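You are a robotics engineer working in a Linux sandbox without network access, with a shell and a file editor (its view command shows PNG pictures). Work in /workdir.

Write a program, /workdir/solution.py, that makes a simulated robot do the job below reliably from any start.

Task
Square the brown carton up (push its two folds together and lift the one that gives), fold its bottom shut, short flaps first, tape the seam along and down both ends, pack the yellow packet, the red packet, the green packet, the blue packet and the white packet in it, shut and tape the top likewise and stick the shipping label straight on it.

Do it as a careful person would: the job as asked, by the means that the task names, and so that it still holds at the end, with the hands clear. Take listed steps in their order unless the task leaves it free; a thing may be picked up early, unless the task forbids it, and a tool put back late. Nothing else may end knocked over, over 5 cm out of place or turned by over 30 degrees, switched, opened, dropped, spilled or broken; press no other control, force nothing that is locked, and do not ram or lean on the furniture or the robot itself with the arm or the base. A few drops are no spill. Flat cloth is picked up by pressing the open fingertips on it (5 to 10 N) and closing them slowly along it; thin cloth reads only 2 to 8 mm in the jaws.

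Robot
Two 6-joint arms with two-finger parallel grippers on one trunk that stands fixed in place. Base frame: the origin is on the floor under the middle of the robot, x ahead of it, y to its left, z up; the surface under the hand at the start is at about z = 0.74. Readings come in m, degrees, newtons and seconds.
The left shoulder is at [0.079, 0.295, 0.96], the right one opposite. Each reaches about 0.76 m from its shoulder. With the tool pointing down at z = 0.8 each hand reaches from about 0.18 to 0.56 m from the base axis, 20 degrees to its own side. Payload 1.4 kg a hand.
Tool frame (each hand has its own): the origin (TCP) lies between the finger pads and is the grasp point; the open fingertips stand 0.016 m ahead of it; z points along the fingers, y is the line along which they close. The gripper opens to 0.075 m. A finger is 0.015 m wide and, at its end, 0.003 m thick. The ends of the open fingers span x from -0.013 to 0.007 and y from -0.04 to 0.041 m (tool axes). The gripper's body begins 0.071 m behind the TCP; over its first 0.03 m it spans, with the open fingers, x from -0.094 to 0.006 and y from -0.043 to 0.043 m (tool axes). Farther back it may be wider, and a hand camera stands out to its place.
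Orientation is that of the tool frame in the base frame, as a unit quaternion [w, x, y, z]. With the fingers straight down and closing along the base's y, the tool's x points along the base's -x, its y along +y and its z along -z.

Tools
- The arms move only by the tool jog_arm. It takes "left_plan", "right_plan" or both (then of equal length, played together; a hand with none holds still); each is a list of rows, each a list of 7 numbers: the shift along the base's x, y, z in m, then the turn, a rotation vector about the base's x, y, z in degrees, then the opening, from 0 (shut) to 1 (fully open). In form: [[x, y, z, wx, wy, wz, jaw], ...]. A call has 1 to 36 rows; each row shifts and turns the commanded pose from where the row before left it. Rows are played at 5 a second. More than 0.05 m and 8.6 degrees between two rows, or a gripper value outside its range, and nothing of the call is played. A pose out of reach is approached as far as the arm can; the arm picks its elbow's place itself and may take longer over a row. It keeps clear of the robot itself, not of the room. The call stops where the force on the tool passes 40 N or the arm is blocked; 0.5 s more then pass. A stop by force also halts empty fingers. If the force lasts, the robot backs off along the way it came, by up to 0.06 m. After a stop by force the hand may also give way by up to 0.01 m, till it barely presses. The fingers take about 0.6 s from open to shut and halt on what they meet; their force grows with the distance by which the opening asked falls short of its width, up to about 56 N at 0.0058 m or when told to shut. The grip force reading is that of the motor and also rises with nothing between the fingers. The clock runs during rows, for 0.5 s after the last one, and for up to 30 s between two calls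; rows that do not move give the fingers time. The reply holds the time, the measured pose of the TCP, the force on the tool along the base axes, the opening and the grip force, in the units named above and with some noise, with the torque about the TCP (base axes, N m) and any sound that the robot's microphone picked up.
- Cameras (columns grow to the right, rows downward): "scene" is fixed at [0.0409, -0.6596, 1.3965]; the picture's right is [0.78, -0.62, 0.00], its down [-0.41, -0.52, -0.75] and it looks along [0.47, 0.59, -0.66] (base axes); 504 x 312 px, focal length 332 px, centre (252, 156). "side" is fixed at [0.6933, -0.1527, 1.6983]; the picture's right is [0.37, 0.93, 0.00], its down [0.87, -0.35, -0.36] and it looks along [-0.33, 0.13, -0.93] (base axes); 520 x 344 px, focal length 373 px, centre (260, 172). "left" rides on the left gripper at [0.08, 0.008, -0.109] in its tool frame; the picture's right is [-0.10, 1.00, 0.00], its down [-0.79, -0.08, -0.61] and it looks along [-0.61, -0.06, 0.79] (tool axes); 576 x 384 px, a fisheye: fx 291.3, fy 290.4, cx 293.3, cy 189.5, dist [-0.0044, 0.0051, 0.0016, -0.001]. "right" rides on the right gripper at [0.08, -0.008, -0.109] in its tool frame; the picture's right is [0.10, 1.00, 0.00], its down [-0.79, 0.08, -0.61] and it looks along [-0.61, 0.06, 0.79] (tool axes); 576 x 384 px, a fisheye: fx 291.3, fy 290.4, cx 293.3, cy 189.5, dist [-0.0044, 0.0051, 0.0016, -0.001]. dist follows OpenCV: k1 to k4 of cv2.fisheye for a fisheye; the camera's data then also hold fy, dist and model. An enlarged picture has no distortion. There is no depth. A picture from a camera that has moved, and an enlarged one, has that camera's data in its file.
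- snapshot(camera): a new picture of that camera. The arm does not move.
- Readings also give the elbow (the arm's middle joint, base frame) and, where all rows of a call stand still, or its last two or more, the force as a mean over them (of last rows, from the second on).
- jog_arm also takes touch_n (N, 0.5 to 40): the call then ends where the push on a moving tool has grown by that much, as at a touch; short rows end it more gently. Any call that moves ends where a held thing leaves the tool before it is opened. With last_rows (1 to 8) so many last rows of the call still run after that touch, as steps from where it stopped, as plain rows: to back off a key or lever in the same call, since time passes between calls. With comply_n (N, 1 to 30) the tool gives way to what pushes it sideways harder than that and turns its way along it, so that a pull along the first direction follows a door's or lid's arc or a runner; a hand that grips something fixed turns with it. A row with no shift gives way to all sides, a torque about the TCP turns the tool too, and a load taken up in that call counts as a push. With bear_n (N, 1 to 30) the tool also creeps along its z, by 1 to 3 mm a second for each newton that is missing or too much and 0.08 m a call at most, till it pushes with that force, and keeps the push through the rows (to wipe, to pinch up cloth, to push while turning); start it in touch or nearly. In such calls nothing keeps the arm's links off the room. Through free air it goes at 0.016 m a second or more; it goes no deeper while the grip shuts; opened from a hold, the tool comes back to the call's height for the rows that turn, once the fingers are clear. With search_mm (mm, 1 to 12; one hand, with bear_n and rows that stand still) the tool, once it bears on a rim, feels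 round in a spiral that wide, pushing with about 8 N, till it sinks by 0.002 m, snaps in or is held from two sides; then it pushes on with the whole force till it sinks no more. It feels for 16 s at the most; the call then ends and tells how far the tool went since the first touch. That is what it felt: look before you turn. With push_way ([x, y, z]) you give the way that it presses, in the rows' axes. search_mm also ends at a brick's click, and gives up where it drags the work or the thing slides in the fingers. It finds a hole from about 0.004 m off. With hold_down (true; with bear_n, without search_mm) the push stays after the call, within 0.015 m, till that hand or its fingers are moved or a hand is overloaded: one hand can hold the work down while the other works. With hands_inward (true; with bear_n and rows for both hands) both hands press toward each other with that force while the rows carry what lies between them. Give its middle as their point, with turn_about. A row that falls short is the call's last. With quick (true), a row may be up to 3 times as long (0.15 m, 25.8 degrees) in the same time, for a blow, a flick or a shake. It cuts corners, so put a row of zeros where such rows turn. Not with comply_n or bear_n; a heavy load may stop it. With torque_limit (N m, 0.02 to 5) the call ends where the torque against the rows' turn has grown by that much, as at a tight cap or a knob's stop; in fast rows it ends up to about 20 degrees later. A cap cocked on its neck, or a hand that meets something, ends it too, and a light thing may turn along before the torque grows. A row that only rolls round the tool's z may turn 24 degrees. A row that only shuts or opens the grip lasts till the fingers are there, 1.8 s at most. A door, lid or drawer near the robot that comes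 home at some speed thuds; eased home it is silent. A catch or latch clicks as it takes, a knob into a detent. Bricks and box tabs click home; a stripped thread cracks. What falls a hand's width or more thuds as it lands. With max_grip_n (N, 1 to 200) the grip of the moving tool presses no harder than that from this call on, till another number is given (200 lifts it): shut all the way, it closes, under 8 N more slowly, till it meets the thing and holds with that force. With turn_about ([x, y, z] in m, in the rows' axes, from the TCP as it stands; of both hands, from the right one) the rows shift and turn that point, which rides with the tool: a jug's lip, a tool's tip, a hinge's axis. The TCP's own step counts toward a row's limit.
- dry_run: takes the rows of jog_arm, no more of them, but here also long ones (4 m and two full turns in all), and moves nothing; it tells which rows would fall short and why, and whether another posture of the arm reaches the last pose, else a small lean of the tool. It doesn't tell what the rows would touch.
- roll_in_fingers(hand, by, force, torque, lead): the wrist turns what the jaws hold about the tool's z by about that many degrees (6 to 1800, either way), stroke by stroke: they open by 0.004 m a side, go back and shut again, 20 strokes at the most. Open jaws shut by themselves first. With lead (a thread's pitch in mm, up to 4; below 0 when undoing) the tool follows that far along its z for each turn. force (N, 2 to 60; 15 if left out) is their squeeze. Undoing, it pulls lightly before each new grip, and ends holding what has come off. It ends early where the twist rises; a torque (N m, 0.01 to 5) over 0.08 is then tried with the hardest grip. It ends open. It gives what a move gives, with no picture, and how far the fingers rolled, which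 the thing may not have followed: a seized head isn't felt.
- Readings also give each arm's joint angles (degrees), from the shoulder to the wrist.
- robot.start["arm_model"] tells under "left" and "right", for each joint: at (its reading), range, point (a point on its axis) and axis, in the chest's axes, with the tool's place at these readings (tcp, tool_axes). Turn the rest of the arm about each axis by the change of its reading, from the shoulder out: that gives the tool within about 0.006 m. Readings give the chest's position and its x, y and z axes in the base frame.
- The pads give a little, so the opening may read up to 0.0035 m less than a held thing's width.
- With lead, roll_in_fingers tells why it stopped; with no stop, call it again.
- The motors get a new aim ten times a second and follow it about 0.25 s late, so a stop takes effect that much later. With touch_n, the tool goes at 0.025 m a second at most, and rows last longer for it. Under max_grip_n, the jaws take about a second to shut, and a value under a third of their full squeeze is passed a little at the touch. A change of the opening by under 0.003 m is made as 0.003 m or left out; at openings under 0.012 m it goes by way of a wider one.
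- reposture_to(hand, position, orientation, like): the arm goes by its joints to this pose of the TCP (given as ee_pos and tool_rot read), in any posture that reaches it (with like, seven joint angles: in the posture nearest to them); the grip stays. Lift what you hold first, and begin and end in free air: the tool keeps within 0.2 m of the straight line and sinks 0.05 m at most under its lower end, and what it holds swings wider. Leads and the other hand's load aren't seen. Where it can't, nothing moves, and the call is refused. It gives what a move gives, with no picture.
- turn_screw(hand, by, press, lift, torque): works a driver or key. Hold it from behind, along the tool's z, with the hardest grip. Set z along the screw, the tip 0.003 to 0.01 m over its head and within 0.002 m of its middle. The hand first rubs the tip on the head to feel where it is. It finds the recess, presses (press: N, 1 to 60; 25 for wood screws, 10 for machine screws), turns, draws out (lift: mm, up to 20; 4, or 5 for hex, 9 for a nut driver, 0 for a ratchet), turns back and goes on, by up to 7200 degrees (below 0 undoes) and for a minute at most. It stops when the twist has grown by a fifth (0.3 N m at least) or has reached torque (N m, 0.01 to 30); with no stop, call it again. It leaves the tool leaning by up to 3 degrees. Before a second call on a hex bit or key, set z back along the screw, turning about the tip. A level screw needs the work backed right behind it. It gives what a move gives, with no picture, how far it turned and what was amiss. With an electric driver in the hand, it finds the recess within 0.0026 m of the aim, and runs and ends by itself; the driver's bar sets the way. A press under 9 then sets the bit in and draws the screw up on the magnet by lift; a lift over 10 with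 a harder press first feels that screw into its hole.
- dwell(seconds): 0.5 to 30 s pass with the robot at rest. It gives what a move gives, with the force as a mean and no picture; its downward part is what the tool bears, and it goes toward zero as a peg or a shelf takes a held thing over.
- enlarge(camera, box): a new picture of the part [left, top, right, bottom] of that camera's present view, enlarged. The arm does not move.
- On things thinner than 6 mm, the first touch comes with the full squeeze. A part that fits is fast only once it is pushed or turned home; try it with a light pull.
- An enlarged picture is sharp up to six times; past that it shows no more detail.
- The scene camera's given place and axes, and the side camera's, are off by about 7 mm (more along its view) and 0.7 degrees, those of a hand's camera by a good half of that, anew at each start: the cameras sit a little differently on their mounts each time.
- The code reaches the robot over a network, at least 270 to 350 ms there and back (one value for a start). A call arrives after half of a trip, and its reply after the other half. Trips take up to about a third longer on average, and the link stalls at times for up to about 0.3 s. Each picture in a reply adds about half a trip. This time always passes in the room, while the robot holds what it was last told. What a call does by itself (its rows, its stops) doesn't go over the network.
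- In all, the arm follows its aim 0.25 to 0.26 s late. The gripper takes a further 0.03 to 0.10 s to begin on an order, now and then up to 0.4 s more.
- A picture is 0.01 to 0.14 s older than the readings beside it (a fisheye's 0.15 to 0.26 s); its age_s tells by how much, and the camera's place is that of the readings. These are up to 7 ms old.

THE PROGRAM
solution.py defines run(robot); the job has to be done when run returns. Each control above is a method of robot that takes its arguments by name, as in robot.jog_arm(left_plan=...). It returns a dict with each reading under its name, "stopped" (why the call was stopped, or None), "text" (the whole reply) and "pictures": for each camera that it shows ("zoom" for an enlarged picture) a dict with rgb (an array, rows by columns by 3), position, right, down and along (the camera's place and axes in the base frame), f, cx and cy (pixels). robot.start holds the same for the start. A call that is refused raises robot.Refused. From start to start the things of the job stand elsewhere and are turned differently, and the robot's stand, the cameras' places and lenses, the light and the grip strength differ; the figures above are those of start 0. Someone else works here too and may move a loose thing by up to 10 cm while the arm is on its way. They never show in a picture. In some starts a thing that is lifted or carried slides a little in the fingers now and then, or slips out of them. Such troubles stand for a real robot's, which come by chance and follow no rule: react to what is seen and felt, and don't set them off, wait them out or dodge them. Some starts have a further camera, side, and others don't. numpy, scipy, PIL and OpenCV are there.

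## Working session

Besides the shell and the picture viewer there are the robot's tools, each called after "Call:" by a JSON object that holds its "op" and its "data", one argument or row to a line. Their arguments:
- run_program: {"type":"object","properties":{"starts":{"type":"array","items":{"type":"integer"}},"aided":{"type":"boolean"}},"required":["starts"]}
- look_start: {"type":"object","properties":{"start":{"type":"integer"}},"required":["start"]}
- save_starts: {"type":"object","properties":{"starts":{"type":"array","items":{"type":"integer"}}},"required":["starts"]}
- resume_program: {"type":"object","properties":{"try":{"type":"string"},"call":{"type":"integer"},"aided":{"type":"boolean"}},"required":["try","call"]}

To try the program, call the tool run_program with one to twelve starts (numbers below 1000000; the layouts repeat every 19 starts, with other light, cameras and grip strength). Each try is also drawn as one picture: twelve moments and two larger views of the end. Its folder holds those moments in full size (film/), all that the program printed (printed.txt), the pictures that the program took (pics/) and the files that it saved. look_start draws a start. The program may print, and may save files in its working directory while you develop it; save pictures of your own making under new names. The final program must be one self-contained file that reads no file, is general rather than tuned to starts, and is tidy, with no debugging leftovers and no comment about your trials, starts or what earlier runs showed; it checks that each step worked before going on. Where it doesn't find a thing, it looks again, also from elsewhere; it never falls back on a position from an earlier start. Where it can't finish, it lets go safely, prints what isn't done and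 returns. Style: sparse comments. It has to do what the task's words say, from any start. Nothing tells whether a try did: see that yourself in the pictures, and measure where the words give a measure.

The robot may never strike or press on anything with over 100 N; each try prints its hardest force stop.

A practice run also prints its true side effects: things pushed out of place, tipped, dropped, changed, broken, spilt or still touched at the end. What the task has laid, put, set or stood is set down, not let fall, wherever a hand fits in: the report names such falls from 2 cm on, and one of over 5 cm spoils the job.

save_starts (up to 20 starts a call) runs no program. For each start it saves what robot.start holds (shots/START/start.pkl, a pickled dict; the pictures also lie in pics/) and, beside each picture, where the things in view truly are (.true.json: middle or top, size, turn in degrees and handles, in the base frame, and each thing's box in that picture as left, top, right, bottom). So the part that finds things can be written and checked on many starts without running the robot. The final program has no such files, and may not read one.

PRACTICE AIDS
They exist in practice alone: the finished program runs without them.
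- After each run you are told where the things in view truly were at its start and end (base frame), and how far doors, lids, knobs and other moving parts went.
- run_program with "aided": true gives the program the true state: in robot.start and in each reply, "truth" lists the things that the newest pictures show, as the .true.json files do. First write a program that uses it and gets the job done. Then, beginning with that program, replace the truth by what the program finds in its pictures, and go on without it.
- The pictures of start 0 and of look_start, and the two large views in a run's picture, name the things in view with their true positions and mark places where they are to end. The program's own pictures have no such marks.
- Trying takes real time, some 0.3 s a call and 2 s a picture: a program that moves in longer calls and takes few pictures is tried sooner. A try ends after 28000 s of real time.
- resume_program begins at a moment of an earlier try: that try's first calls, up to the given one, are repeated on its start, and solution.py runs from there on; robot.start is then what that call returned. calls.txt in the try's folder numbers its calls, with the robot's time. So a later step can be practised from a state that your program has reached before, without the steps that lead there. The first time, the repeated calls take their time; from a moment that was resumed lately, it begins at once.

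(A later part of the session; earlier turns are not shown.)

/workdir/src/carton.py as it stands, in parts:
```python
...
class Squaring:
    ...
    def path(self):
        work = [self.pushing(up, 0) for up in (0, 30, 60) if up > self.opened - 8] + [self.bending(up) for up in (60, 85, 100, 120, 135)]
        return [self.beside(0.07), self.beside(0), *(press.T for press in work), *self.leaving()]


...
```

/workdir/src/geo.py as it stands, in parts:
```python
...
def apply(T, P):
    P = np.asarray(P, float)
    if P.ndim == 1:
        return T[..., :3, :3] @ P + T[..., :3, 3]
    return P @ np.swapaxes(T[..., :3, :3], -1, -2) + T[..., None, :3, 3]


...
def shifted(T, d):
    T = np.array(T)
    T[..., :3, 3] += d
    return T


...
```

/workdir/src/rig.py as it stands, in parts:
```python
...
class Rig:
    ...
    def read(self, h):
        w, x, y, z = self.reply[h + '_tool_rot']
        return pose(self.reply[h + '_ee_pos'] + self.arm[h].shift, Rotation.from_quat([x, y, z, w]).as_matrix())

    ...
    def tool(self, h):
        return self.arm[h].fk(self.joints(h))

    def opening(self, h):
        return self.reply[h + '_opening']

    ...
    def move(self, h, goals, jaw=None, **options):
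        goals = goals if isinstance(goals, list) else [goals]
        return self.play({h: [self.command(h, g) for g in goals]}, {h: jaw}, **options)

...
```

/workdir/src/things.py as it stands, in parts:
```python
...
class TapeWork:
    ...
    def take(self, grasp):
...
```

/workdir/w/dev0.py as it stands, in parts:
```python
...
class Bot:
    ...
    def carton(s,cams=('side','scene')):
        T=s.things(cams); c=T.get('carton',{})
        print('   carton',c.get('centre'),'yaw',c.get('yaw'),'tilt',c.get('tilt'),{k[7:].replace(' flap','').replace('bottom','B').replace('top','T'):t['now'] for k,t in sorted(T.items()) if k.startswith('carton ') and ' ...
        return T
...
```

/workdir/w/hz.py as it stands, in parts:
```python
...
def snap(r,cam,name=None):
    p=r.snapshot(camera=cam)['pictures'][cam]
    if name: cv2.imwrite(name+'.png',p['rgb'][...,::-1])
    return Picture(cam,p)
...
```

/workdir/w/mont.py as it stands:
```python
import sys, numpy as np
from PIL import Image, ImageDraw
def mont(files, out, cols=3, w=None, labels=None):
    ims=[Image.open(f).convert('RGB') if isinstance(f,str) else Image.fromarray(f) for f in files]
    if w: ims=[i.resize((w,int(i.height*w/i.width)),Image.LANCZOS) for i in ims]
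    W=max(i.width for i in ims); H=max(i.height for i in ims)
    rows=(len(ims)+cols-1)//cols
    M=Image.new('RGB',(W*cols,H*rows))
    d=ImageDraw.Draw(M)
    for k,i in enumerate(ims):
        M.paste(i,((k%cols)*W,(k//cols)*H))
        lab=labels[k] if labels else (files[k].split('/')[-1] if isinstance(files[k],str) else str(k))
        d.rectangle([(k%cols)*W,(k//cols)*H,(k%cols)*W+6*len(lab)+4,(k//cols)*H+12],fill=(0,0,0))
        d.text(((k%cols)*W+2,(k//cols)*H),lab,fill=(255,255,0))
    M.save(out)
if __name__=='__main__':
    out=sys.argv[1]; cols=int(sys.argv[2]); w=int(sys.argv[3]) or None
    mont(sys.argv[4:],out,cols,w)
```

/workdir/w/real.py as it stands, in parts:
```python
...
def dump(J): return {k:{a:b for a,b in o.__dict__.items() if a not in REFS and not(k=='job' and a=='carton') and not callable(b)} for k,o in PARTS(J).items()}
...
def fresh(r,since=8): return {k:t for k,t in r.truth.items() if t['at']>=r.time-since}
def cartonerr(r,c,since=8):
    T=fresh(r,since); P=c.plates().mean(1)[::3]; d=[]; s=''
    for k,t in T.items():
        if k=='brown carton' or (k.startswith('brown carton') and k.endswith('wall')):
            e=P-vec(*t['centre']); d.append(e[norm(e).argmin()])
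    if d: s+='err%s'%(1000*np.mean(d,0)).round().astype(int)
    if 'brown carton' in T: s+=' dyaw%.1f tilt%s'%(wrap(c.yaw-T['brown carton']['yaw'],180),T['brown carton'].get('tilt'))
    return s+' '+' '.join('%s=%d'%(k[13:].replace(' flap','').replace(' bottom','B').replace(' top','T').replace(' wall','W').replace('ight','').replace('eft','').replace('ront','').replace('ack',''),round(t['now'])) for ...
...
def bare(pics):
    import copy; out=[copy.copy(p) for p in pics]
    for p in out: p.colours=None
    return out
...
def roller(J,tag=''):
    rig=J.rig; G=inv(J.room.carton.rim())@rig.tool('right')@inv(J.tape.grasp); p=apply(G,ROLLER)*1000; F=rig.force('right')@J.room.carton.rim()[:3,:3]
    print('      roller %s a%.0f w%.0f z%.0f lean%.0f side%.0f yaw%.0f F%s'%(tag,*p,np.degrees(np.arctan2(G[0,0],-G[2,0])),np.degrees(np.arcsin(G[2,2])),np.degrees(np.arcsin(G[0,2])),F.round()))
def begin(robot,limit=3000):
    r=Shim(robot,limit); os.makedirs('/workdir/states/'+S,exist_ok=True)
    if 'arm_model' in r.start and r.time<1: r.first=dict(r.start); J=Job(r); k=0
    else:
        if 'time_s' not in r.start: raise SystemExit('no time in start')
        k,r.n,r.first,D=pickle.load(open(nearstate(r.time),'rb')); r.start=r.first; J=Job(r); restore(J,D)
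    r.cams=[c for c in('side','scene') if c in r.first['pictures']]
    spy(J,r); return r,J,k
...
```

```bash
cd /workdir; sed -n 76,110p runs/055_start0/log.txt | cut -c1-200; grep -n "rip\|snap" -B3 runs/048_start0/log.txt runs/049_start0/log.txt runs/053_start0/log.txt | cut -c1-220 | head -70; grep -n "STIFFNESS =" src/*.py
```

```text
t322 r p[ 0.332 -0.536  0.954] e[-0. -3. -8.] er2.2 F[-0.1  0.8 -7.8] o0.0218 g56 q[-51  19  89  71  83  85]
t331 r p[ 0.548 -0.353  1.114] e[  1.  -1. -16.] er5.5 F[-1.9  1.5 -7.7] o0.0218 g57 q[-23  17  83  20  25 -23]
   G left [0.549, -0.368, 1.072] 146.0 88 [0.911, 1.233] [[0.548, -0.363, 1.167]]
t334 r p[ 0.506 -0.306  1.058] e[ -3.   2. -13.] er3.8 F[ 7.1 -4.7 -1.9] o0.0218 g56 q[-19   5 113  -4  26 -25]
   roller [ 0.1354  0.0005 -0.0526] lean -0.6 tq [0.04, 0.09, 0.0] Fl [-3.8  7.9 19.7]
   C [0.312, -0.26, 0.876] -44.0 90 backB=87 backW=90 frontB=90 leftB=90 leftW=90 rightB=90
   >> ['heard: rip']
t338 r p[ 0.504 -0.298  1.061] e[ 20. -18.  -2.] er10.8 F[ 9.7 -7.5 -1.3] o0.0218 g56 q[-18   4 114  -6  26 -24]
   roller [ 0.1302  0.0069 -0.05  ] lean 0.2 tq [-0.73, -0.55, -0.02] Fl [-2.7  6.8 19.9]
   C [0.312, -0.26, 0.876] -44.0 90 backB=87 backW=90 frontB=90 leftB=90 leftW=90 rightB=90
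   >> ['heard: rip']
t342 r p[ 0.497 -0.294  1.128] e[  3.  -1. -11.] er2.7 F[ 0.5  0.4 -9.3] o0.0218 g56 q[-18   2 101  10  25 -21]
   roller [0.1122 0.0047 0.0188] lean -3.3 tq [-0.01, -0.08, 0.0] Fl [-3.4  7.3 19.4]
   C [0.312, -0.26, 0.876] -44.0 90 backB=87 backW=90 frontB=90 leftB=90 leftW=90 rightB=90
   >> ['heard: rip']
t345 r p[ 0.489 -0.289  1.12 ] e[-3.  7. -3.] er2.9 F[ 4.  -3.9  4.1] o0.0218 g56 q[-17  -1 106   8  29 -22]
   roller [0.1077 0.0018 0.0096] lean -1.6 tq [0.23, 0.38, 0.09] Fl [-2.7  6.2 17.4]
   C [0.31, -0.262, 0.876] -44.0 90 backB=90 backW=90 frontB=90 leftB=90 leftW=90 rightB=90
   >> ['heard: rip, rip']
t349 r p[ 0.42  -0.223  1.122] e[3. 2. 1.] er0.7 F[ 3.3 -2.3  5.6] o0.0218 g56 q[ -7 -20 122   5  38 -19]
   roller [0.0233 0.0023 0.0097] lean 1.9 tq [0.11, 0.12, 0.08] Fl [-2.6  5.8 16.9]
   C [0.309, -0.263, 0.876] -44.0 90 backB=90 backW=90 frontB=90 leftB=90 leftW=90 rightB=90
t360 l p[ 0.396 -0.118  0.975] e[ 0.  1. -6.] er1.5 F[10.2 -7.6  0.9] o0.0000 g0 q[ 40  57  30  84  65 107]
t362 l p[ 0.389 -0.114  0.946] e[-11. -10.  28.] er7.2 F[-1.8  4.3 18. ] o0.0000 g0 q[ 39  52  46  75  63 107]
   roller [0.0223 0.0024 0.01  ] lean 1.5 tq [0.01, 0.26, 0.02] Fl [-1.8  4.3 18. ]
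   C [0.313, -0.259, 0.876] -44.0 90 backB=90 backW=90 frontB=90 leftB=90 leftW=90 rightB=90
   >> ['heard: rip, rip']
t367 r p[ 0.213 -0.032  1.09 ] e[0. 2. 0.] er2.9 F[-1.1  0.4  4.8] o0.0218 g56 q[ 88 -36 145  -9 136 -42]
   roller [-0.1215  0.0051  0.008 ] lean 46.6 tq [-0.38, -0.2, -0.03] Fl [-3.4  7.3 15.8]
   C [0.313, -0.26, 0.876] -44.0 90 backB=90 backW=90 frontB=90 leftB=90 leftW=90 rightB=90
t371 r p[ 0.206 -0.027  1.08 ] e[-4. 14. -6.] er6.2 F[-1.9  2.6  1.9] o0.0218 g56 q[ 92 -30 146 -15 145 -45]
   roller [-0.1204 -0.0023  0.0053] lean 50.4 tq [0.28, 0.33, 0.11] Fl [-2.5  3.  15.3]
   C [0.319, -0.265, 0.876] -43.0 90 backB=90 backW=90 frontB=90 leftB=90 leftW=90 rightB=90
   >> ['heard: rip']
t374 r p[ 0.215 -0.043  1.04 ] e[ 4. -3.  8.] er10.7 F[ 0.9  0.6 11.4] o0.0218 g56 q[ 92 -25 156 -30 150 -60]
runs/049_start0/log.txt-5-   roller [ 0.1345 -0.0004 -0.0474] lean -1.5 tq [-0.49, 0.04, 0.12] Fl [-0.1  3.  13.1]
runs/049_start0/log.txt-6-   G left [0.422, -0.408, 1.021] 142.0 88 [0.865, 1.176] [[0.424, -0.393, 1.115]]
runs/049_start0/log.txt-7-   C [0.317, -0.226, 0.876] -84.0 90 backB=87 backW=92 frontB=90 leftB=90 leftW=88 rightB=90
runs/049_start0/log.txt:8:   >> ['heard: rip']
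--
runs/049_start0/log.txt-10-   roller [ 0.1318  0.0034 -0.0425] lean -4.2 tq [-1.06, 0.06, 0.26] Fl [-0.1  5.  13.1]
runs/049_start0/log.txt-11-   G left [0.422, -0.413, 1.023] 110.0 89 [0.865, 1.181] [[0.423, -0.402, 1.117]]
runs/049_start0/log.txt-12-   C [0.317, -0.226, 0.876] -84.0 90 backB=87 backW=92 frontB=90 leftB=90 leftW=88 rightB=90
runs/049_start0/log.txt:13:   >> ['heard: rip']
--
runs/049_start0/log.txt-15-   roller [ 0.1315  0.0103 -0.003 ] lean -4.4 tq [-1.06, -0.23, 0.11] Fl [-0.4  3.8 12.6]
runs/049_start0/log.txt-16-   G left [0.425, -0.414, 1.063] 85.0 90 [0.905, 1.22] [[0.424, -0.403, 1.157]]
runs/049_start0/log.txt-17-   C [0.317, -0.226, 0.876] -84.0 90 backB=87 backW=92 frontB=90 leftB=90 leftW=88 rightB=90
runs/049_start0/log.txt:18:   >> ['heard: rip']
--
runs/049_start0/log.txt-20-   roller [ 0.1127 -0.0037  0.0161] lean 5.4 tq [0.36, -0.18, 0.04] Fl [-0.2  5.4 12.3]
runs/049_start0/log.txt-21-   G left [0.418, -0.367, 1.091] -102.0 88 [0.93, 1.251] [[0.418, -0.34, 1.182]]
runs/049_start0/log.txt-22-   C [0.317, -0.226, 0.876] -84.0 90 backB=88 backW=92 frontB=90 leftB=90 leftW=88 rightB=90
runs/049_start0/log.txt:23:   >> ['heard: rip']
--
runs/049_start0/log.txt-25-   roller [ 0.0751 -0.0066  0.0144] lean 8.6 tq [0.08, -0.12, 0.04] Fl [-0.7  4.2 13. ]
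runs/049_start0/log.txt-26-   G left [0.412, -0.323, 1.092] -98.0 87 [0.929, 1.255] [[0.412, -0.29, 1.181]]
runs/049_start0/log.txt-27-   C [0.317, -0.226, 0.876] -84.0 90 backB=88 backW=92 frontB=90 leftB=90 leftW=88 rightB=90
runs/049_start0/log.txt:28:   >> ['heard: rip, rip']
--
runs/053_start0/log.txt-1-t379 r p[ 0.432 -0.387  1.061] e[ -1.   4. -19.] er4.5 F[ 4.  -3.4 -2.7] o0.0218 g56 q[-26 -22 144 -26  59  -6]
runs/053_start0/log.txt-2-   roller [ 0.1386  0.0005 -0.0509] lean 0.3 tq [0.05, 0.0, 0.06] Fl [-0.7  4.3 11.4]
runs/053_start0/log.txt-3-   C [0.317, -0.226, 0.876] -84.0 90 backB=87 backW=92 frontB=90 leftB=90 leftW=88 rightB=90
runs/053_start0/log.txt:4:   >> ['heard: rip']
runs/053_start0/log.txt-5-t382 r p[ 0.43  -0.38   1.058] e[  4. -25.  -2.] er9.8 F[  6.2 -10.2  -2.4] o0.0218 g56 q[-24 -23 145 -26  60  -6]
runs/053_start0/log.txt-6-   roller [ 0.13   -0.002  -0.0545] lean -0.0 tq [-1.09, -0.25, 0.02] Fl [-1.8  4.6 10.7]
runs/053_start0/log.txt-7-   C [0.317, -0.226, 0.876] -84.0 90 backB=87 backW=92 frontB=90 leftB=90 leftW=88 rightB=90
runs/053_start0/log.txt:8:   >> ['heard: rip, rip']
--
runs/053_start0/log.txt-12-t391 r p[ 0.428 -0.364  1.122] e[ 6.  2. 25.] er5.1 F[-2.3 -0.9  9. ] o0.0218 g56 q[-21 -28 133  -9  64  -4]
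runs/053_start0/log.txt-13-   roller [ 0.1109 -0.0007  0.01  ] lean -1.1 tq [0.4, 0.38, 0.1] Fl [-0.3  4.2  9.7]
runs/053_start0/log.txt-14-   C [0.317, -0.226, 0.876] -84.0 90 backB=90 backW=92 frontB=90 leftB=90 leftW=88 rightB=90
runs/053_start0/log.txt:15:   >> ['heard: rip, rip']
--
runs/053_start0/log.txt-17-   roller [0.0227 0.0008 0.0097] lean 1.8 tq [0.22, 0.07, 0.07] Fl [-0.5  3.5 10.6]
runs/053_start0/log.txt-18-   C [0.317, -0.226, 0.876] -84.0 90 backB=90 backW=92 frontB=90 leftB=90 leftW=88 rightB=90
runs/053_start0/log.txt-19-t403 l p[0.439 0.24  1.073] e[-2.  2. -1.] er0.9 F[-3.2 -0.6 -3.5] o0.0181 g0 q[ 5  0 90 51 80  0]
runs/053_start0/log.txt:20:   >> ['heard: rip, rip, rip, rip']
src/arm.py:7:STIFFNESS = vec(1.8, 4, 4, 0.33, 0.19, 0.2)
```

```bash
cd /workdir; python3 - <<'E'
s=open('w/real.py').read()
s=s.replace("F%s'%(tag,*p,np.degrees(np.arctan2(G[0,0],-G[2,0])),np.degrees(np.arcsin(G[2,2])),np.degrees(np.arcsin(G[0,2])),F.round()))",
"F%s tq%s o%.4f'%(tag,*p,np.degrees(np.arctan2(G[0,0],-G[2,0])),np.degrees(np.arcsin(G[2,2])),np.degrees(np.arcsin(G[0,2])),F.round(),(vec(*rig.reply['right_wrist_torque'])@J.room.carton.rim()[:3,:3]).round(2),rig.opening('right')))")
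open('w/real.py','w').write(s)
E
cat > solution.py <<'E'
import sys; sys.path.insert(0,'/workdir/w')
import real
from real import *
def run(robot):
    r,J,k=real.begin(robot); rig=J.rig; room=J.room; tp=J.tape; carton=room.carton
    def go(rows,**k):
        for row in rows:
            rig.move('right',tp.roller(carton,*row),step=.008,hold=1,turn=4); roller(J,str(row))
            snap(r,'side'); t=fresh(r,.1).get('red tape gun')
            if t: print('         gun',(1000*apply(inv(carton.rim()),vec(*t['centre']))).round(),(1000*apply(inv(carton.rim())@rig.tool('right')@inv(tp.grasp),0*X)).round(),t.get('tilt'),cartonerr(r,carton,.1))
    L=-6
    go([(.15,-.048,L),(.14,-.048,L),(0.136, -0.048, L, 5),(0.136, -0.048, L, 8),(0.136, -0.048, L, 11), (0.136, -0.035, L, 11), (0.136, -0.022, L, 11), (0.136,-.01,L,11),(0.137, -.01, L, 0), (0.139, 0.016, L),(0.118, 0.018, L/2), (0.116, 0.013, 0, 0, 9),(.09,.013,0,1,9),(.05,.013,0,1,9),(-.01,.013,0,1,9)])
E
```

```text
(no output)
```

Call:
{"op": "resume_program", "data": {
  "try": "083_start5",
  "call": 192,
  "aided": true
}}

```text
start 5: the program ran to its end; ended at 531 s after 30 calls; force stops 0; side effects: ct carton back bottom is still touched; ct carton front bottom is still touched; ct gun is still touched; picture: runs/086_start5/film.png
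truly, at the start (base frame, m): brown carton middle [0.415, -0.193, 0.742], turned -93.0 degrees; yellow packet middle [0.315, 0.009, 0.757], turned 111.0 degrees; brown carton inside top [0.371, -0.191, 0.828], turned -93.0 degrees; red packet middle [0.354, 0.14, 0.757], turned 165.0 degrees; green packet middle [0.471, 0.009, 0.757], turned 63.0 degrees; blue packet middle [0.453, 0.129, 0.757], turned -85.0 degrees; white packet middle [0.639, -0.169, 0.757], turned -111.0 degrees; shipping label middle [0.706, 0.071, 0.815], turned -119.0 degrees; brown carton left bottom flap middle [0.327, -0.153, 0.749], turned to 0.0 degrees (shut 90.0, open 0.0); brown carton front bottom flap middle [0.321, -0.188, 0.742], turned to 0.0 degrees (shut 90.0, open 0.0); brown carton left wall middle [0.417, -0.158, 0.749], turned to 2.0 degrees (shut 90.0, open 0.0); brown carton back bottom flap middle [0.312, -0.357, 0.752], turned to 0.0 degrees (shut 90.0, open 0.0); brown carton left top flap middle [0.507, -0.163, 0.749], turned to 0.0 degrees (shut 90.0, open 0.0); brown carton back wall middle [0.405, -0.363, 0.752], turned to 178.0 degrees (shut 90.0, open 0.0); brown carton front top flap middle [0.509, -0.199, 0.742], turned to 0.0 degrees (shut 90.0, open 0.0); brown carton back top flap middle [0.499, -0.368, 0.752], turned to 0.0 degrees (shut 90.0, open 0.0)
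truly, at the end (base frame, m): brown carton middle [0.358, -0.247, 0.876], turned -42.0 degrees; yellow packet middle [0.329, 0.051, 0.757], turned 179.0 degrees; brown carton inside top [0.415, -0.182, 0.921], turned -42.0 degrees; red packet middle [0.354, 0.14, 0.757], turned 165.0 degrees; green packet middle [0.554, 0.077, 0.757], turned 41.0 degrees; blue packet middle [0.453, 0.129, 0.757], turned -85.0 degrees; white packet middle [0.347, 0.224, 0.757], turned 0.0 degrees; shipping label middle [0.706, 0.071, 0.815], turned -119.0 degrees; brown carton left bottom flap middle [0.358, -0.133, 0.923], turned to 90.0 degrees (shut 90.0, open 0.0); red tape gun middle [0.453, -0.209, 1.083], turned 22.0 degrees; brown carton left wall middle [0.327, -0.103, 0.876], turned to 88.0 degrees (shut 90.0, open 0.0); brown carton back bottom flap middle [0.449, -0.154, 0.927], turned to 90.3 degrees (shut 90.0, open 0.0); brown carton front bottom flap middle [0.386, -0.215, 0.927], turned to 90.3 degrees (shut 90.0, open 0.0); brown carton back wall middle [0.478, -0.121, 0.876], turned to 92.0 degrees (shut 90.0, open 0.0); brown carton left top flap middle [0.327, -0.102, 0.786], turned to -0.0 degrees (shut 90.0, open 0.0); brown carton back top flap middle [0.479, -0.12, 0.783], turned to -2.7 degrees (shut 90.0, open 0.0)
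truly, parts that move: brown carton left bottom flap turns from 90 (shut) to 0 (open) degrees: 0 at the start, 0 to 90 on the way, 90 at the end; brown carton front bottom flap turns from 90 (shut) to 0 (open) degrees: 0 at the start, 0 to 90.3 on the way, 90.3 at the end; brown carton left wall turns from 90 (shut) to 0 (open) degrees: 2 at the start, 2 to 88 on the way, 88 at the end; brown carton back bottom flap turns from 90 (shut) to 0 (open) degrees: 0 at the start, 0 to 90.3 on the way, 90.3 at the end; brown carton left top flap turns from 90 (shut) to 0 (open) degrees: 0 at the start, 0 to 0 on the way, -0 at the end; brown carton back wall turns from 90 (shut) to 0 (open) degrees: 178 at the start, 92 to 178 on the way, 92 at the end; brown carton front top flap turns from 90 (shut) to 0 (open) degrees: 0 at the start, 0 to 0 on the way, 0 at the end; brown carton back top flap turns from 90 (shut) to 0 (open) degrees: 0 at the start, -2.7 to 0 on the way, -2.7 at the end
```

```bash
cd $(/workdir/last); pwd; cut -c1-220 log.txt
```

```text
/workdir/runs/086_start5
state /workdir/states/5/495.6.pkl 495.6
      roller (0.15, -0.048, -6) a157 w1 z-45 lean-5 side-0 yaw0 F[-9. -2. -7.] tq[-0.   -0.06 -0.11] o0.0218
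         gun [214.   5.  92.] [218.   1.  90.] 93 err[-1 -1 -1] dyaw1.5 tilt90 bB=90 bW=92 fB=90 lB=90 lW=88 rB=90
      roller (0.14, -0.048, -6) a139 w1 z-48 lean-6 side-0 yaw1 F[10.  2. -2.] tq[-0.04  0.12  0.06] o0.0218
         gun [203.   3.  86.] [205.   1.  84.] 93 err[-1 -1 -1] dyaw1.5 tilt90 bB=90 bW=92 fB=90 lB=90 lW=88 rB=90
      roller (0.136, -0.048, -6, 5) a136 w4 z-47 lean-5 side-1 yaw1 F[11.  0. -3.] tq[-0.17 -0.72 -0.02] o0.0218
         gun [199.   7.  88.] [199.   5.  87.] 93 err[-1 -1 -1] dyaw1.5 tilt90 bB=90 bW=92 fB=90 lB=90 lW=88 rB=90
      roller (0.136, -0.048, -6, 8) a133 w7 z-47 lean-5 side-1 yaw2 F[ 3. -2. -7.] tq[-0.18 -1.33 -0.07] o0.0218
         gun [198.   9.  90.] [196.   7.  87.] 93 err[-1 -1 -1] dyaw1.5 tilt90 bB=90 bW=92 fB=90 lB=90 lW=88 rB=90
      roller (0.136, -0.048, -6, 11) a126 w9 z-47 lean-6 side-1 yaw2 F[12.  0. -4.] tq[-0.24 -1.63 -0.28] o0.0221
         gun [196.  12.  90.] [191.  11.  86.] 93 err[ 0 -1 -1] dyaw1.5 tilt90 bB=90 bW=92 fB=90 lB=90 lW=88 rB=90
      roller (0.136, -0.035, -6, 11) a125 w10 z-36 lean-7 side-1 yaw3 F[13.  1. -7.] tq[-0.13 -1.7  -0.26] o0.0221
         gun [196.  13. 100.] [191.  11.  96.] 93 err[ 0 -2 -1] dyaw1.5 tilt90 bB=90 bW=92 fB=90 lB=90 lW=88 rB=90
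      roller (0.136, -0.022, -6, 11) a125 w10 z-24 lean-7 side-1 yaw3 F[ 9.  0. -9.] tq[-0.09 -1.7  -0.3 ] o0.0221
         gun [195.  13. 112.] [190.  12. 109.] 93 err[ 0 -2 -1] dyaw1.5 tilt90 bB=90 bW=92 fB=90 lB=90 lW=88 rB=90
      roller (0.136, -0.01, -6, 11) a123 w10 z-11 lean-7 side-1 yaw3 F[11.  3. -7.] tq[-0.08 -1.62 -0.35] o0.0221
         gun [195.  13. 124.] [190.  11. 121.] 93 err[ 2 -3 -2] dyaw1.5 tilt90 bB=90 bW=92 fB=90 lB=90 lW=88 rB=90
   >> 515s ['heard: rip']
      roller (0.137, -0.01, -6, 0) a138 w1 z-6 lean-6 side-0 yaw1 F[ 3.  1. -2.] tq[-0.03  0.04  0.06] o0.0218
         gun [199.   3. 126.] [202.   1. 127.] 92 err[ 0 -1 -1] dyaw1.5 tilt90 bB=90 bW=92 fB=90 lB=90 lW=88 rB=90
      roller (0.139, 0.016, -6) a142 w1 z19 lean-5 side-0 yaw1 F[-6. -1. -8.] tq[ 0.07 -0.05  0.01] o0.0218
         gun [200.   4. 154.] [204.   1. 153.] 93 err[ 0 -1 -1] dyaw1.5 tilt90 bB=90 bW=92 fB=90 lB=90 lW=88 rB=90
      roller (0.118, 0.018, -3.0) a113 w-1 z20 lean-4 side-0 yaw1 F[ 8.  2. -2.] tq[-0.01  0.21  0.08] o0.0218
         gun [171.   2. 156.] [173.   0. 155.] 92 err[ 0 -1 -1] dyaw1.5 tilt90 bB=90 bW=92 fB=90 lB=90 lW=88 rB=90
   >> 522s ['heard: rip']
      roller (0.116, 0.013, 0, 0, 9) a111 w-2 z12 lean-2 side0 yaw0 F[6. 1. 8.] tq[-0.33  0.61  0.05] o0.0218
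         gun [162.   0. 152.] [166.  -1. 149.] 91 err[ 0 -1 -1] dyaw1.5 tilt90 bB=90 bW=92 fB=90 lB=90 lW=88 rB=90
   >> 525s ['heard: rip']
      roller (0.09, 0.013, 0, 1, 9) a96 w2 z12 lean1 side-0 yaw1 F[7. 2. 7.] tq[-0.15  0.19  0.05] o0.0218
         gun [141.   3. 154.] [143.   2. 152.] 92 err[ 0 -1 -1] dyaw1.5 tilt90 bB=90 bW=92 fB=90 lB=90 lW=88 rB=90
   >> 528s ['heard: rip']
      roller (0.05, 0.013, 0, 1, 9) a55 w2 z12 lean1 side-0 yaw0 F[5. 2. 6.] tq[-0.19  0.18  0.08] o0.0218
         gun [101.   3. 154.] [104.   2. 152.] 92 err[ 0 -1 -1] dyaw1.5 tilt90 bB=90 bW=92 fB=90 lB=90 lW=88 rB=90
   >> 531s ['heard: rip, rip']
      roller (-0.01, 0.013, 0, 1, 9) a-4 w3 z13 lean1 side-1 yaw1 F[5. 2. 6.] tq[-0.18  0.18  0.09] o0.0218
         gun [ 41.   4. 154.] [ 44.   2. 153.] 92 err[ 0 -1 -1] dyaw1.5 tilt90 bB=90 bW=92 fB=90 lB=90 lW=88 rB=90
```

```bash
cd /workdir; cat > solution.py <<'E'
import sys; sys.path.insert(0,'/workdir/w')
import real
from real import *
def run(robot):
    r,J,k=real.begin(robot); rig=J.rig; room=J.room; tp=J.tape; carton=room.carton
    def go(rows,w0=-.009):
        for row in rows:
            P=tp.roller(carton,*row); d=carton.rim()[:3,1]*(w0-.001*(row[3] if len(row)>3 else 0)); P.T=shifted(P.T,d); P.point=P.point+d
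            rig.move('right',P,step=.008,hold=1,turn=4); roller(J,str(row))
            snap(r,'side'); t=fresh(r,.1).get('red tape gun')
            if t: print('         gun',(1000*apply(inv(carton.rim()),vec(*t['centre']))).round(),(1000*apply(inv(carton.rim())@rig.tool('right')@inv(tp.grasp),0*X)).round(),t.get('tilt'))
    L=-3
    go([(.16,.03,L)],0); snap(r,'left','l0'); snap(r,'right','r0'); print(fresh(r,3).get('red tape gun'))
    pickle.dump((bare([room.eyes.take(h) for h in HANDS]),dump(J),fresh(r,3)),open('held.pkl','wb'))
    go([(.15,-.052,L),(.14,-.052,L),(0.136, -0.052, L, 6), (0.136, -0.038, L, 6), (0.136, -0.024, L, 6), (0.136,-.01,L,6),(0.137, -.01, L, 0), (0.139, 0.016, L),(0.118, 0.018, L/2), (0.116, 0.013, 0, 0, 7),(.09,.013,0,1,7),(.05,.013,0,1,7)]); snap(r,'left','l1')
E
```

```text
(no output)
```

Call:
{"op": "resume_program", "data": {
  "try": "083_start5",
  "call": 192,
  "aided": true
}}

```text
start 5: the program ran to its end; ended at 531 s after 31 calls; force stops 0; side effects: ct carton back bottom is still touched; ct carton front bottom is still touched; ct gun is still touched; picture: runs/087_start5/film.png
truly, at the start (base frame, m): brown carton middle [0.415, -0.193, 0.742], turned -93.0 degrees; yellow packet middle [0.315, 0.009, 0.757], turned 111.0 degrees; brown carton inside top [0.371, -0.191, 0.828], turned -93.0 degrees; red packet middle [0.354, 0.14, 0.757], turned 165.0 degrees; green packet middle [0.471, 0.009, 0.757], turned 63.0 degrees; blue packet middle [0.453, 0.129, 0.757], turned -85.0 degrees; white packet middle [0.639, -0.169, 0.757], turned -111.0 degrees; shipping label middle [0.706, 0.071, 0.815], turned -119.0 degrees; brown carton left bottom flap middle [0.327, -0.153, 0.749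], turned to 0.0 degrees (shut 90.0, open 0.0); brown carton front bottom flap middle [0.321, -0.188, 0.742], turned to 0.0 degrees (shut 90.0, open 0.0); brown carton left wall middle [0.417, -0.158, 0.749], turned to 2.0 degrees (shut 90.0, open 0.0); brown carton back bottom flap middle [0.312, -0.357, 0.752], turned to 0.0 degrees (shut 90.0, open 0.0); brown carton left top flap middle [0.507, -0.163, 0.749], turned to 0.0 degrees (shut 90.0, open 0.0); brown carton back wall middle [0.405, -0.363, 0.752], turned to 178.0 degrees (shut 90.0, open 0.0); brown carton front top flap middle [0.509, -0.199, 0.742], turned to 0.0 degrees (shut 90.0, open 0.0); brown carton back top flap middle [0.499, -0.368, 0.752], turned to 0.0 degrees (shut 90.0, open 0.0)
truly, at the end (base frame, m): brown carton middle [0.357, -0.247, 0.876], turned -42.0 degrees; yellow packet middle [0.329, 0.051, 0.757], turned 179.0 degrees; brown carton inside top [0.416, -0.183, 0.921], turned -42.0 degrees; red packet middle [0.354, 0.14, 0.757], turned 165.0 degrees; green packet middle [0.554, 0.077, 0.757], turned 41.0 degrees; blue packet middle [0.453, 0.129, 0.757], turned -85.0 degrees; white packet middle [0.347, 0.224, 0.757], turned 0.0 degrees; shipping label middle [0.706, 0.071, 0.815], turned -119.0 degrees; brown carton left bottom flap middle [0.359, -0.133, 0.923], turned to 90.0 degrees (shut 90.0, open 0.0); red tape gun middle [0.491, -0.253, 1.083], turned 41.0 degrees; brown carton left wall middle [0.328, -0.102, 0.876], turned to 87.9 degrees (shut 90.0, open 0.0); brown carton back bottom flap middle [0.45, -0.155, 0.927], turned to 90.0 degrees (shut 90.0, open 0.0); brown carton front bottom flap middle [0.387, -0.215, 0.927], turned to 90.3 degrees (shut 90.0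, open 0.0); brown carton back wall middle [0.479, -0.123, 0.876], turned to 92.1 degrees (shut 90.0, open 0.0); brown carton left top flap middle [0.329, -0.102, 0.786], turned to -0.0 degrees (shut 90.0, open 0.0); brown carton right bottom flap middle [0.477, -0.237, 0.923], turned to 90.0 degrees (shut 90.0, open 0.0)
truly, parts that move: brown carton left bottom flap turns from 90 (shut) to 0 (open) degrees: 0 at the start, 0 to 90 on the way, 90 at the end; brown carton front bottom flap turns from 90 (shut) to 0 (open) degrees: 0 at the start, 0 to 90.3 on the way, 90.3 at the end; brown carton left wall turns from 90 (shut) to 0 (open) degrees: 2 at the start, 2 to 87.9 on the way, 87.9 at the end; brown carton back bottom flap turns from 90 (shut) to 0 (open) degrees: 0 at the start, 0 to 90 on the way, 90 at the end; brown carton left top flap turns from 90 (shut) to 0 (open) degrees: 0 at the start, 0 to 0 on the way, -0 at the end; brown carton back wall turns from 90 (shut) to 0 (open) degrees: 178 at the start, 92.1 to 178 on the way, 92.1 at the end; brown carton front top flap turns from 90 (shut) to 0 (open) degrees: 0 at the start, 0 to 0 on the way, 0 at the end; brown carton back top flap turns from 90 (shut) to 0 (open) degrees: 0 at the start, 0 to 0 on the way, 0 at the end
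```

```bash
cd $(/workdir/last); pwd; cut -c1-260 log.txt; python3 /workdir/w/mont.py /tmp/m.png 3 576 l0.png r0.png l1.png
```

```text
/workdir/runs/087_start5
state /workdir/states/5/495.6.pkl 495.6
      roller (0.16, 0.03, -3) a166 w2 z34 lean-2 side-0 yaw0 F[-10.  -2. -10.] tq[-0.   -0.03 -0.11] o0.0218
         gun [215.   6. 172.] [220.   2. 171.] 93
{'name': 'red tape gun', 'centre': [0.587, -0.32, 1.101], 'size': [0.307, 0.125, 0.058], 'yaw': 86.0, 'tilt': 93, 'foot_top_z': [0.944, 1.258], 'handles': [[0.573, -0.315, 1.195]], 'at': 499.2}
      roller (0.15, -0.052, -3) a149 w-9 z-50 lean-4 side0 yaw-0 F[ 9.  2. -2.] tq[-0.08  0.17 -0.09] o0.0218
         gun [205.  -3.  84.] [208.  -8.  85.] 92
      roller (0.14, -0.052, -3) a140 w-9 z-52 lean-4 side0 yaw0 F[10.  1. -3.] tq[-0.06  0.19 -0.03] o0.0218
         gun [197.  -6.  84.] [199.  -8.  83.] 92
      roller (0.136, -0.052, -3, 6) a134 w-9 z-51 lean-3 side-0 yaw1 F[ 6.  0. -7.] tq[-0.17 -0.84 -0.26] o0.0218
         gun [193.  -6.  86.] [192.  -8.  85.] 93
   >> 511s ['heard: rip']
      roller (0.136, -0.038, -3, 6) a134 w-8 z-39 lean-3 side-0 yaw1 F[ 5.  0. -9.] tq[-0.08 -0.89 -0.21] o0.0218
         gun [192.  -6.  98.] [192.  -7.  97.] 93
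   >> 513s ['heard: rip']
      roller (0.136, -0.024, -3, 6) a135 w-9 z-25 lean-3 side-0 yaw1 F[ 5.  1. -9.] tq[-0.07 -0.9  -0.21] o0.0218
         gun [192.  -6. 112.] [192.  -8. 111.] 93
   >> 515s ['heard: rip']
      roller (0.136, -0.01, -3, 6) a134 w-9 z-10 lean-3 side-0 yaw1 F[ 7.  1. -8.] tq[-0.09 -0.92 -0.17] o0.0218
         gun [192.  -6. 128.] [192.  -8. 126.] 93
      roller (0.137, -0.01, -3, 0) a138 w-7 z-7 lean-3 side-0 yaw1 F[ 0. -2. -4.] tq[0.   0.09 0.07] o0.0218
         gun [192.  -6. 130.] [195.  -7. 129.] 93
      roller (0.139, 0.016, -3) a143 w-6 z20 lean-2 side-1 yaw1 F[-10.  -2.  -8.] tq[ 0.08 -0.02  0.  ] o0.0218
         gun [194.  -4. 160.] [198.  -7. 157.] 93
      roller (0.118, 0.018, -1.5) a116 w-8 z18 lean-2 side-0 yaw1 F[ 9.  2. -0.] tq[-0.03  0.19  0.1 ] o0.0218
         gun [168.  -5. 156.] [171.  -8. 155.] 93
   >> 525s ['heard: rip']
      roller (0.116, 0.013, 0, 0, 7) a113 w-7 z12 lean-1 side-0 yaw0 F[ 5. -0.  6.] tq[-0.32  0.49  0.03] o0.0218
         gun [162.  -6. 152.] [166.  -8. 150.] 93
   >> 527s ['heard: rip']
      roller (0.09, 0.013, 0, 1, 7) a94 w-7 z12 lean1 side-0 yaw1 F[6. 1. 6.] tq[-0.1   0.16  0.1 ] o0.0218
         gun [140.  -4. 154.] [143.  -7. 152.] 93
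   >> 530s ['heard: rip']
      roller (0.05, 0.013, 0, 1, 7) a53 w-7 z13 lean0 side-1 yaw1 F[7. 1. 6.] tq[-0.11  0.18  0.08] o0.0218
         gun [ 99.  -5. 154.] [102.  -7. 152.] 93
```

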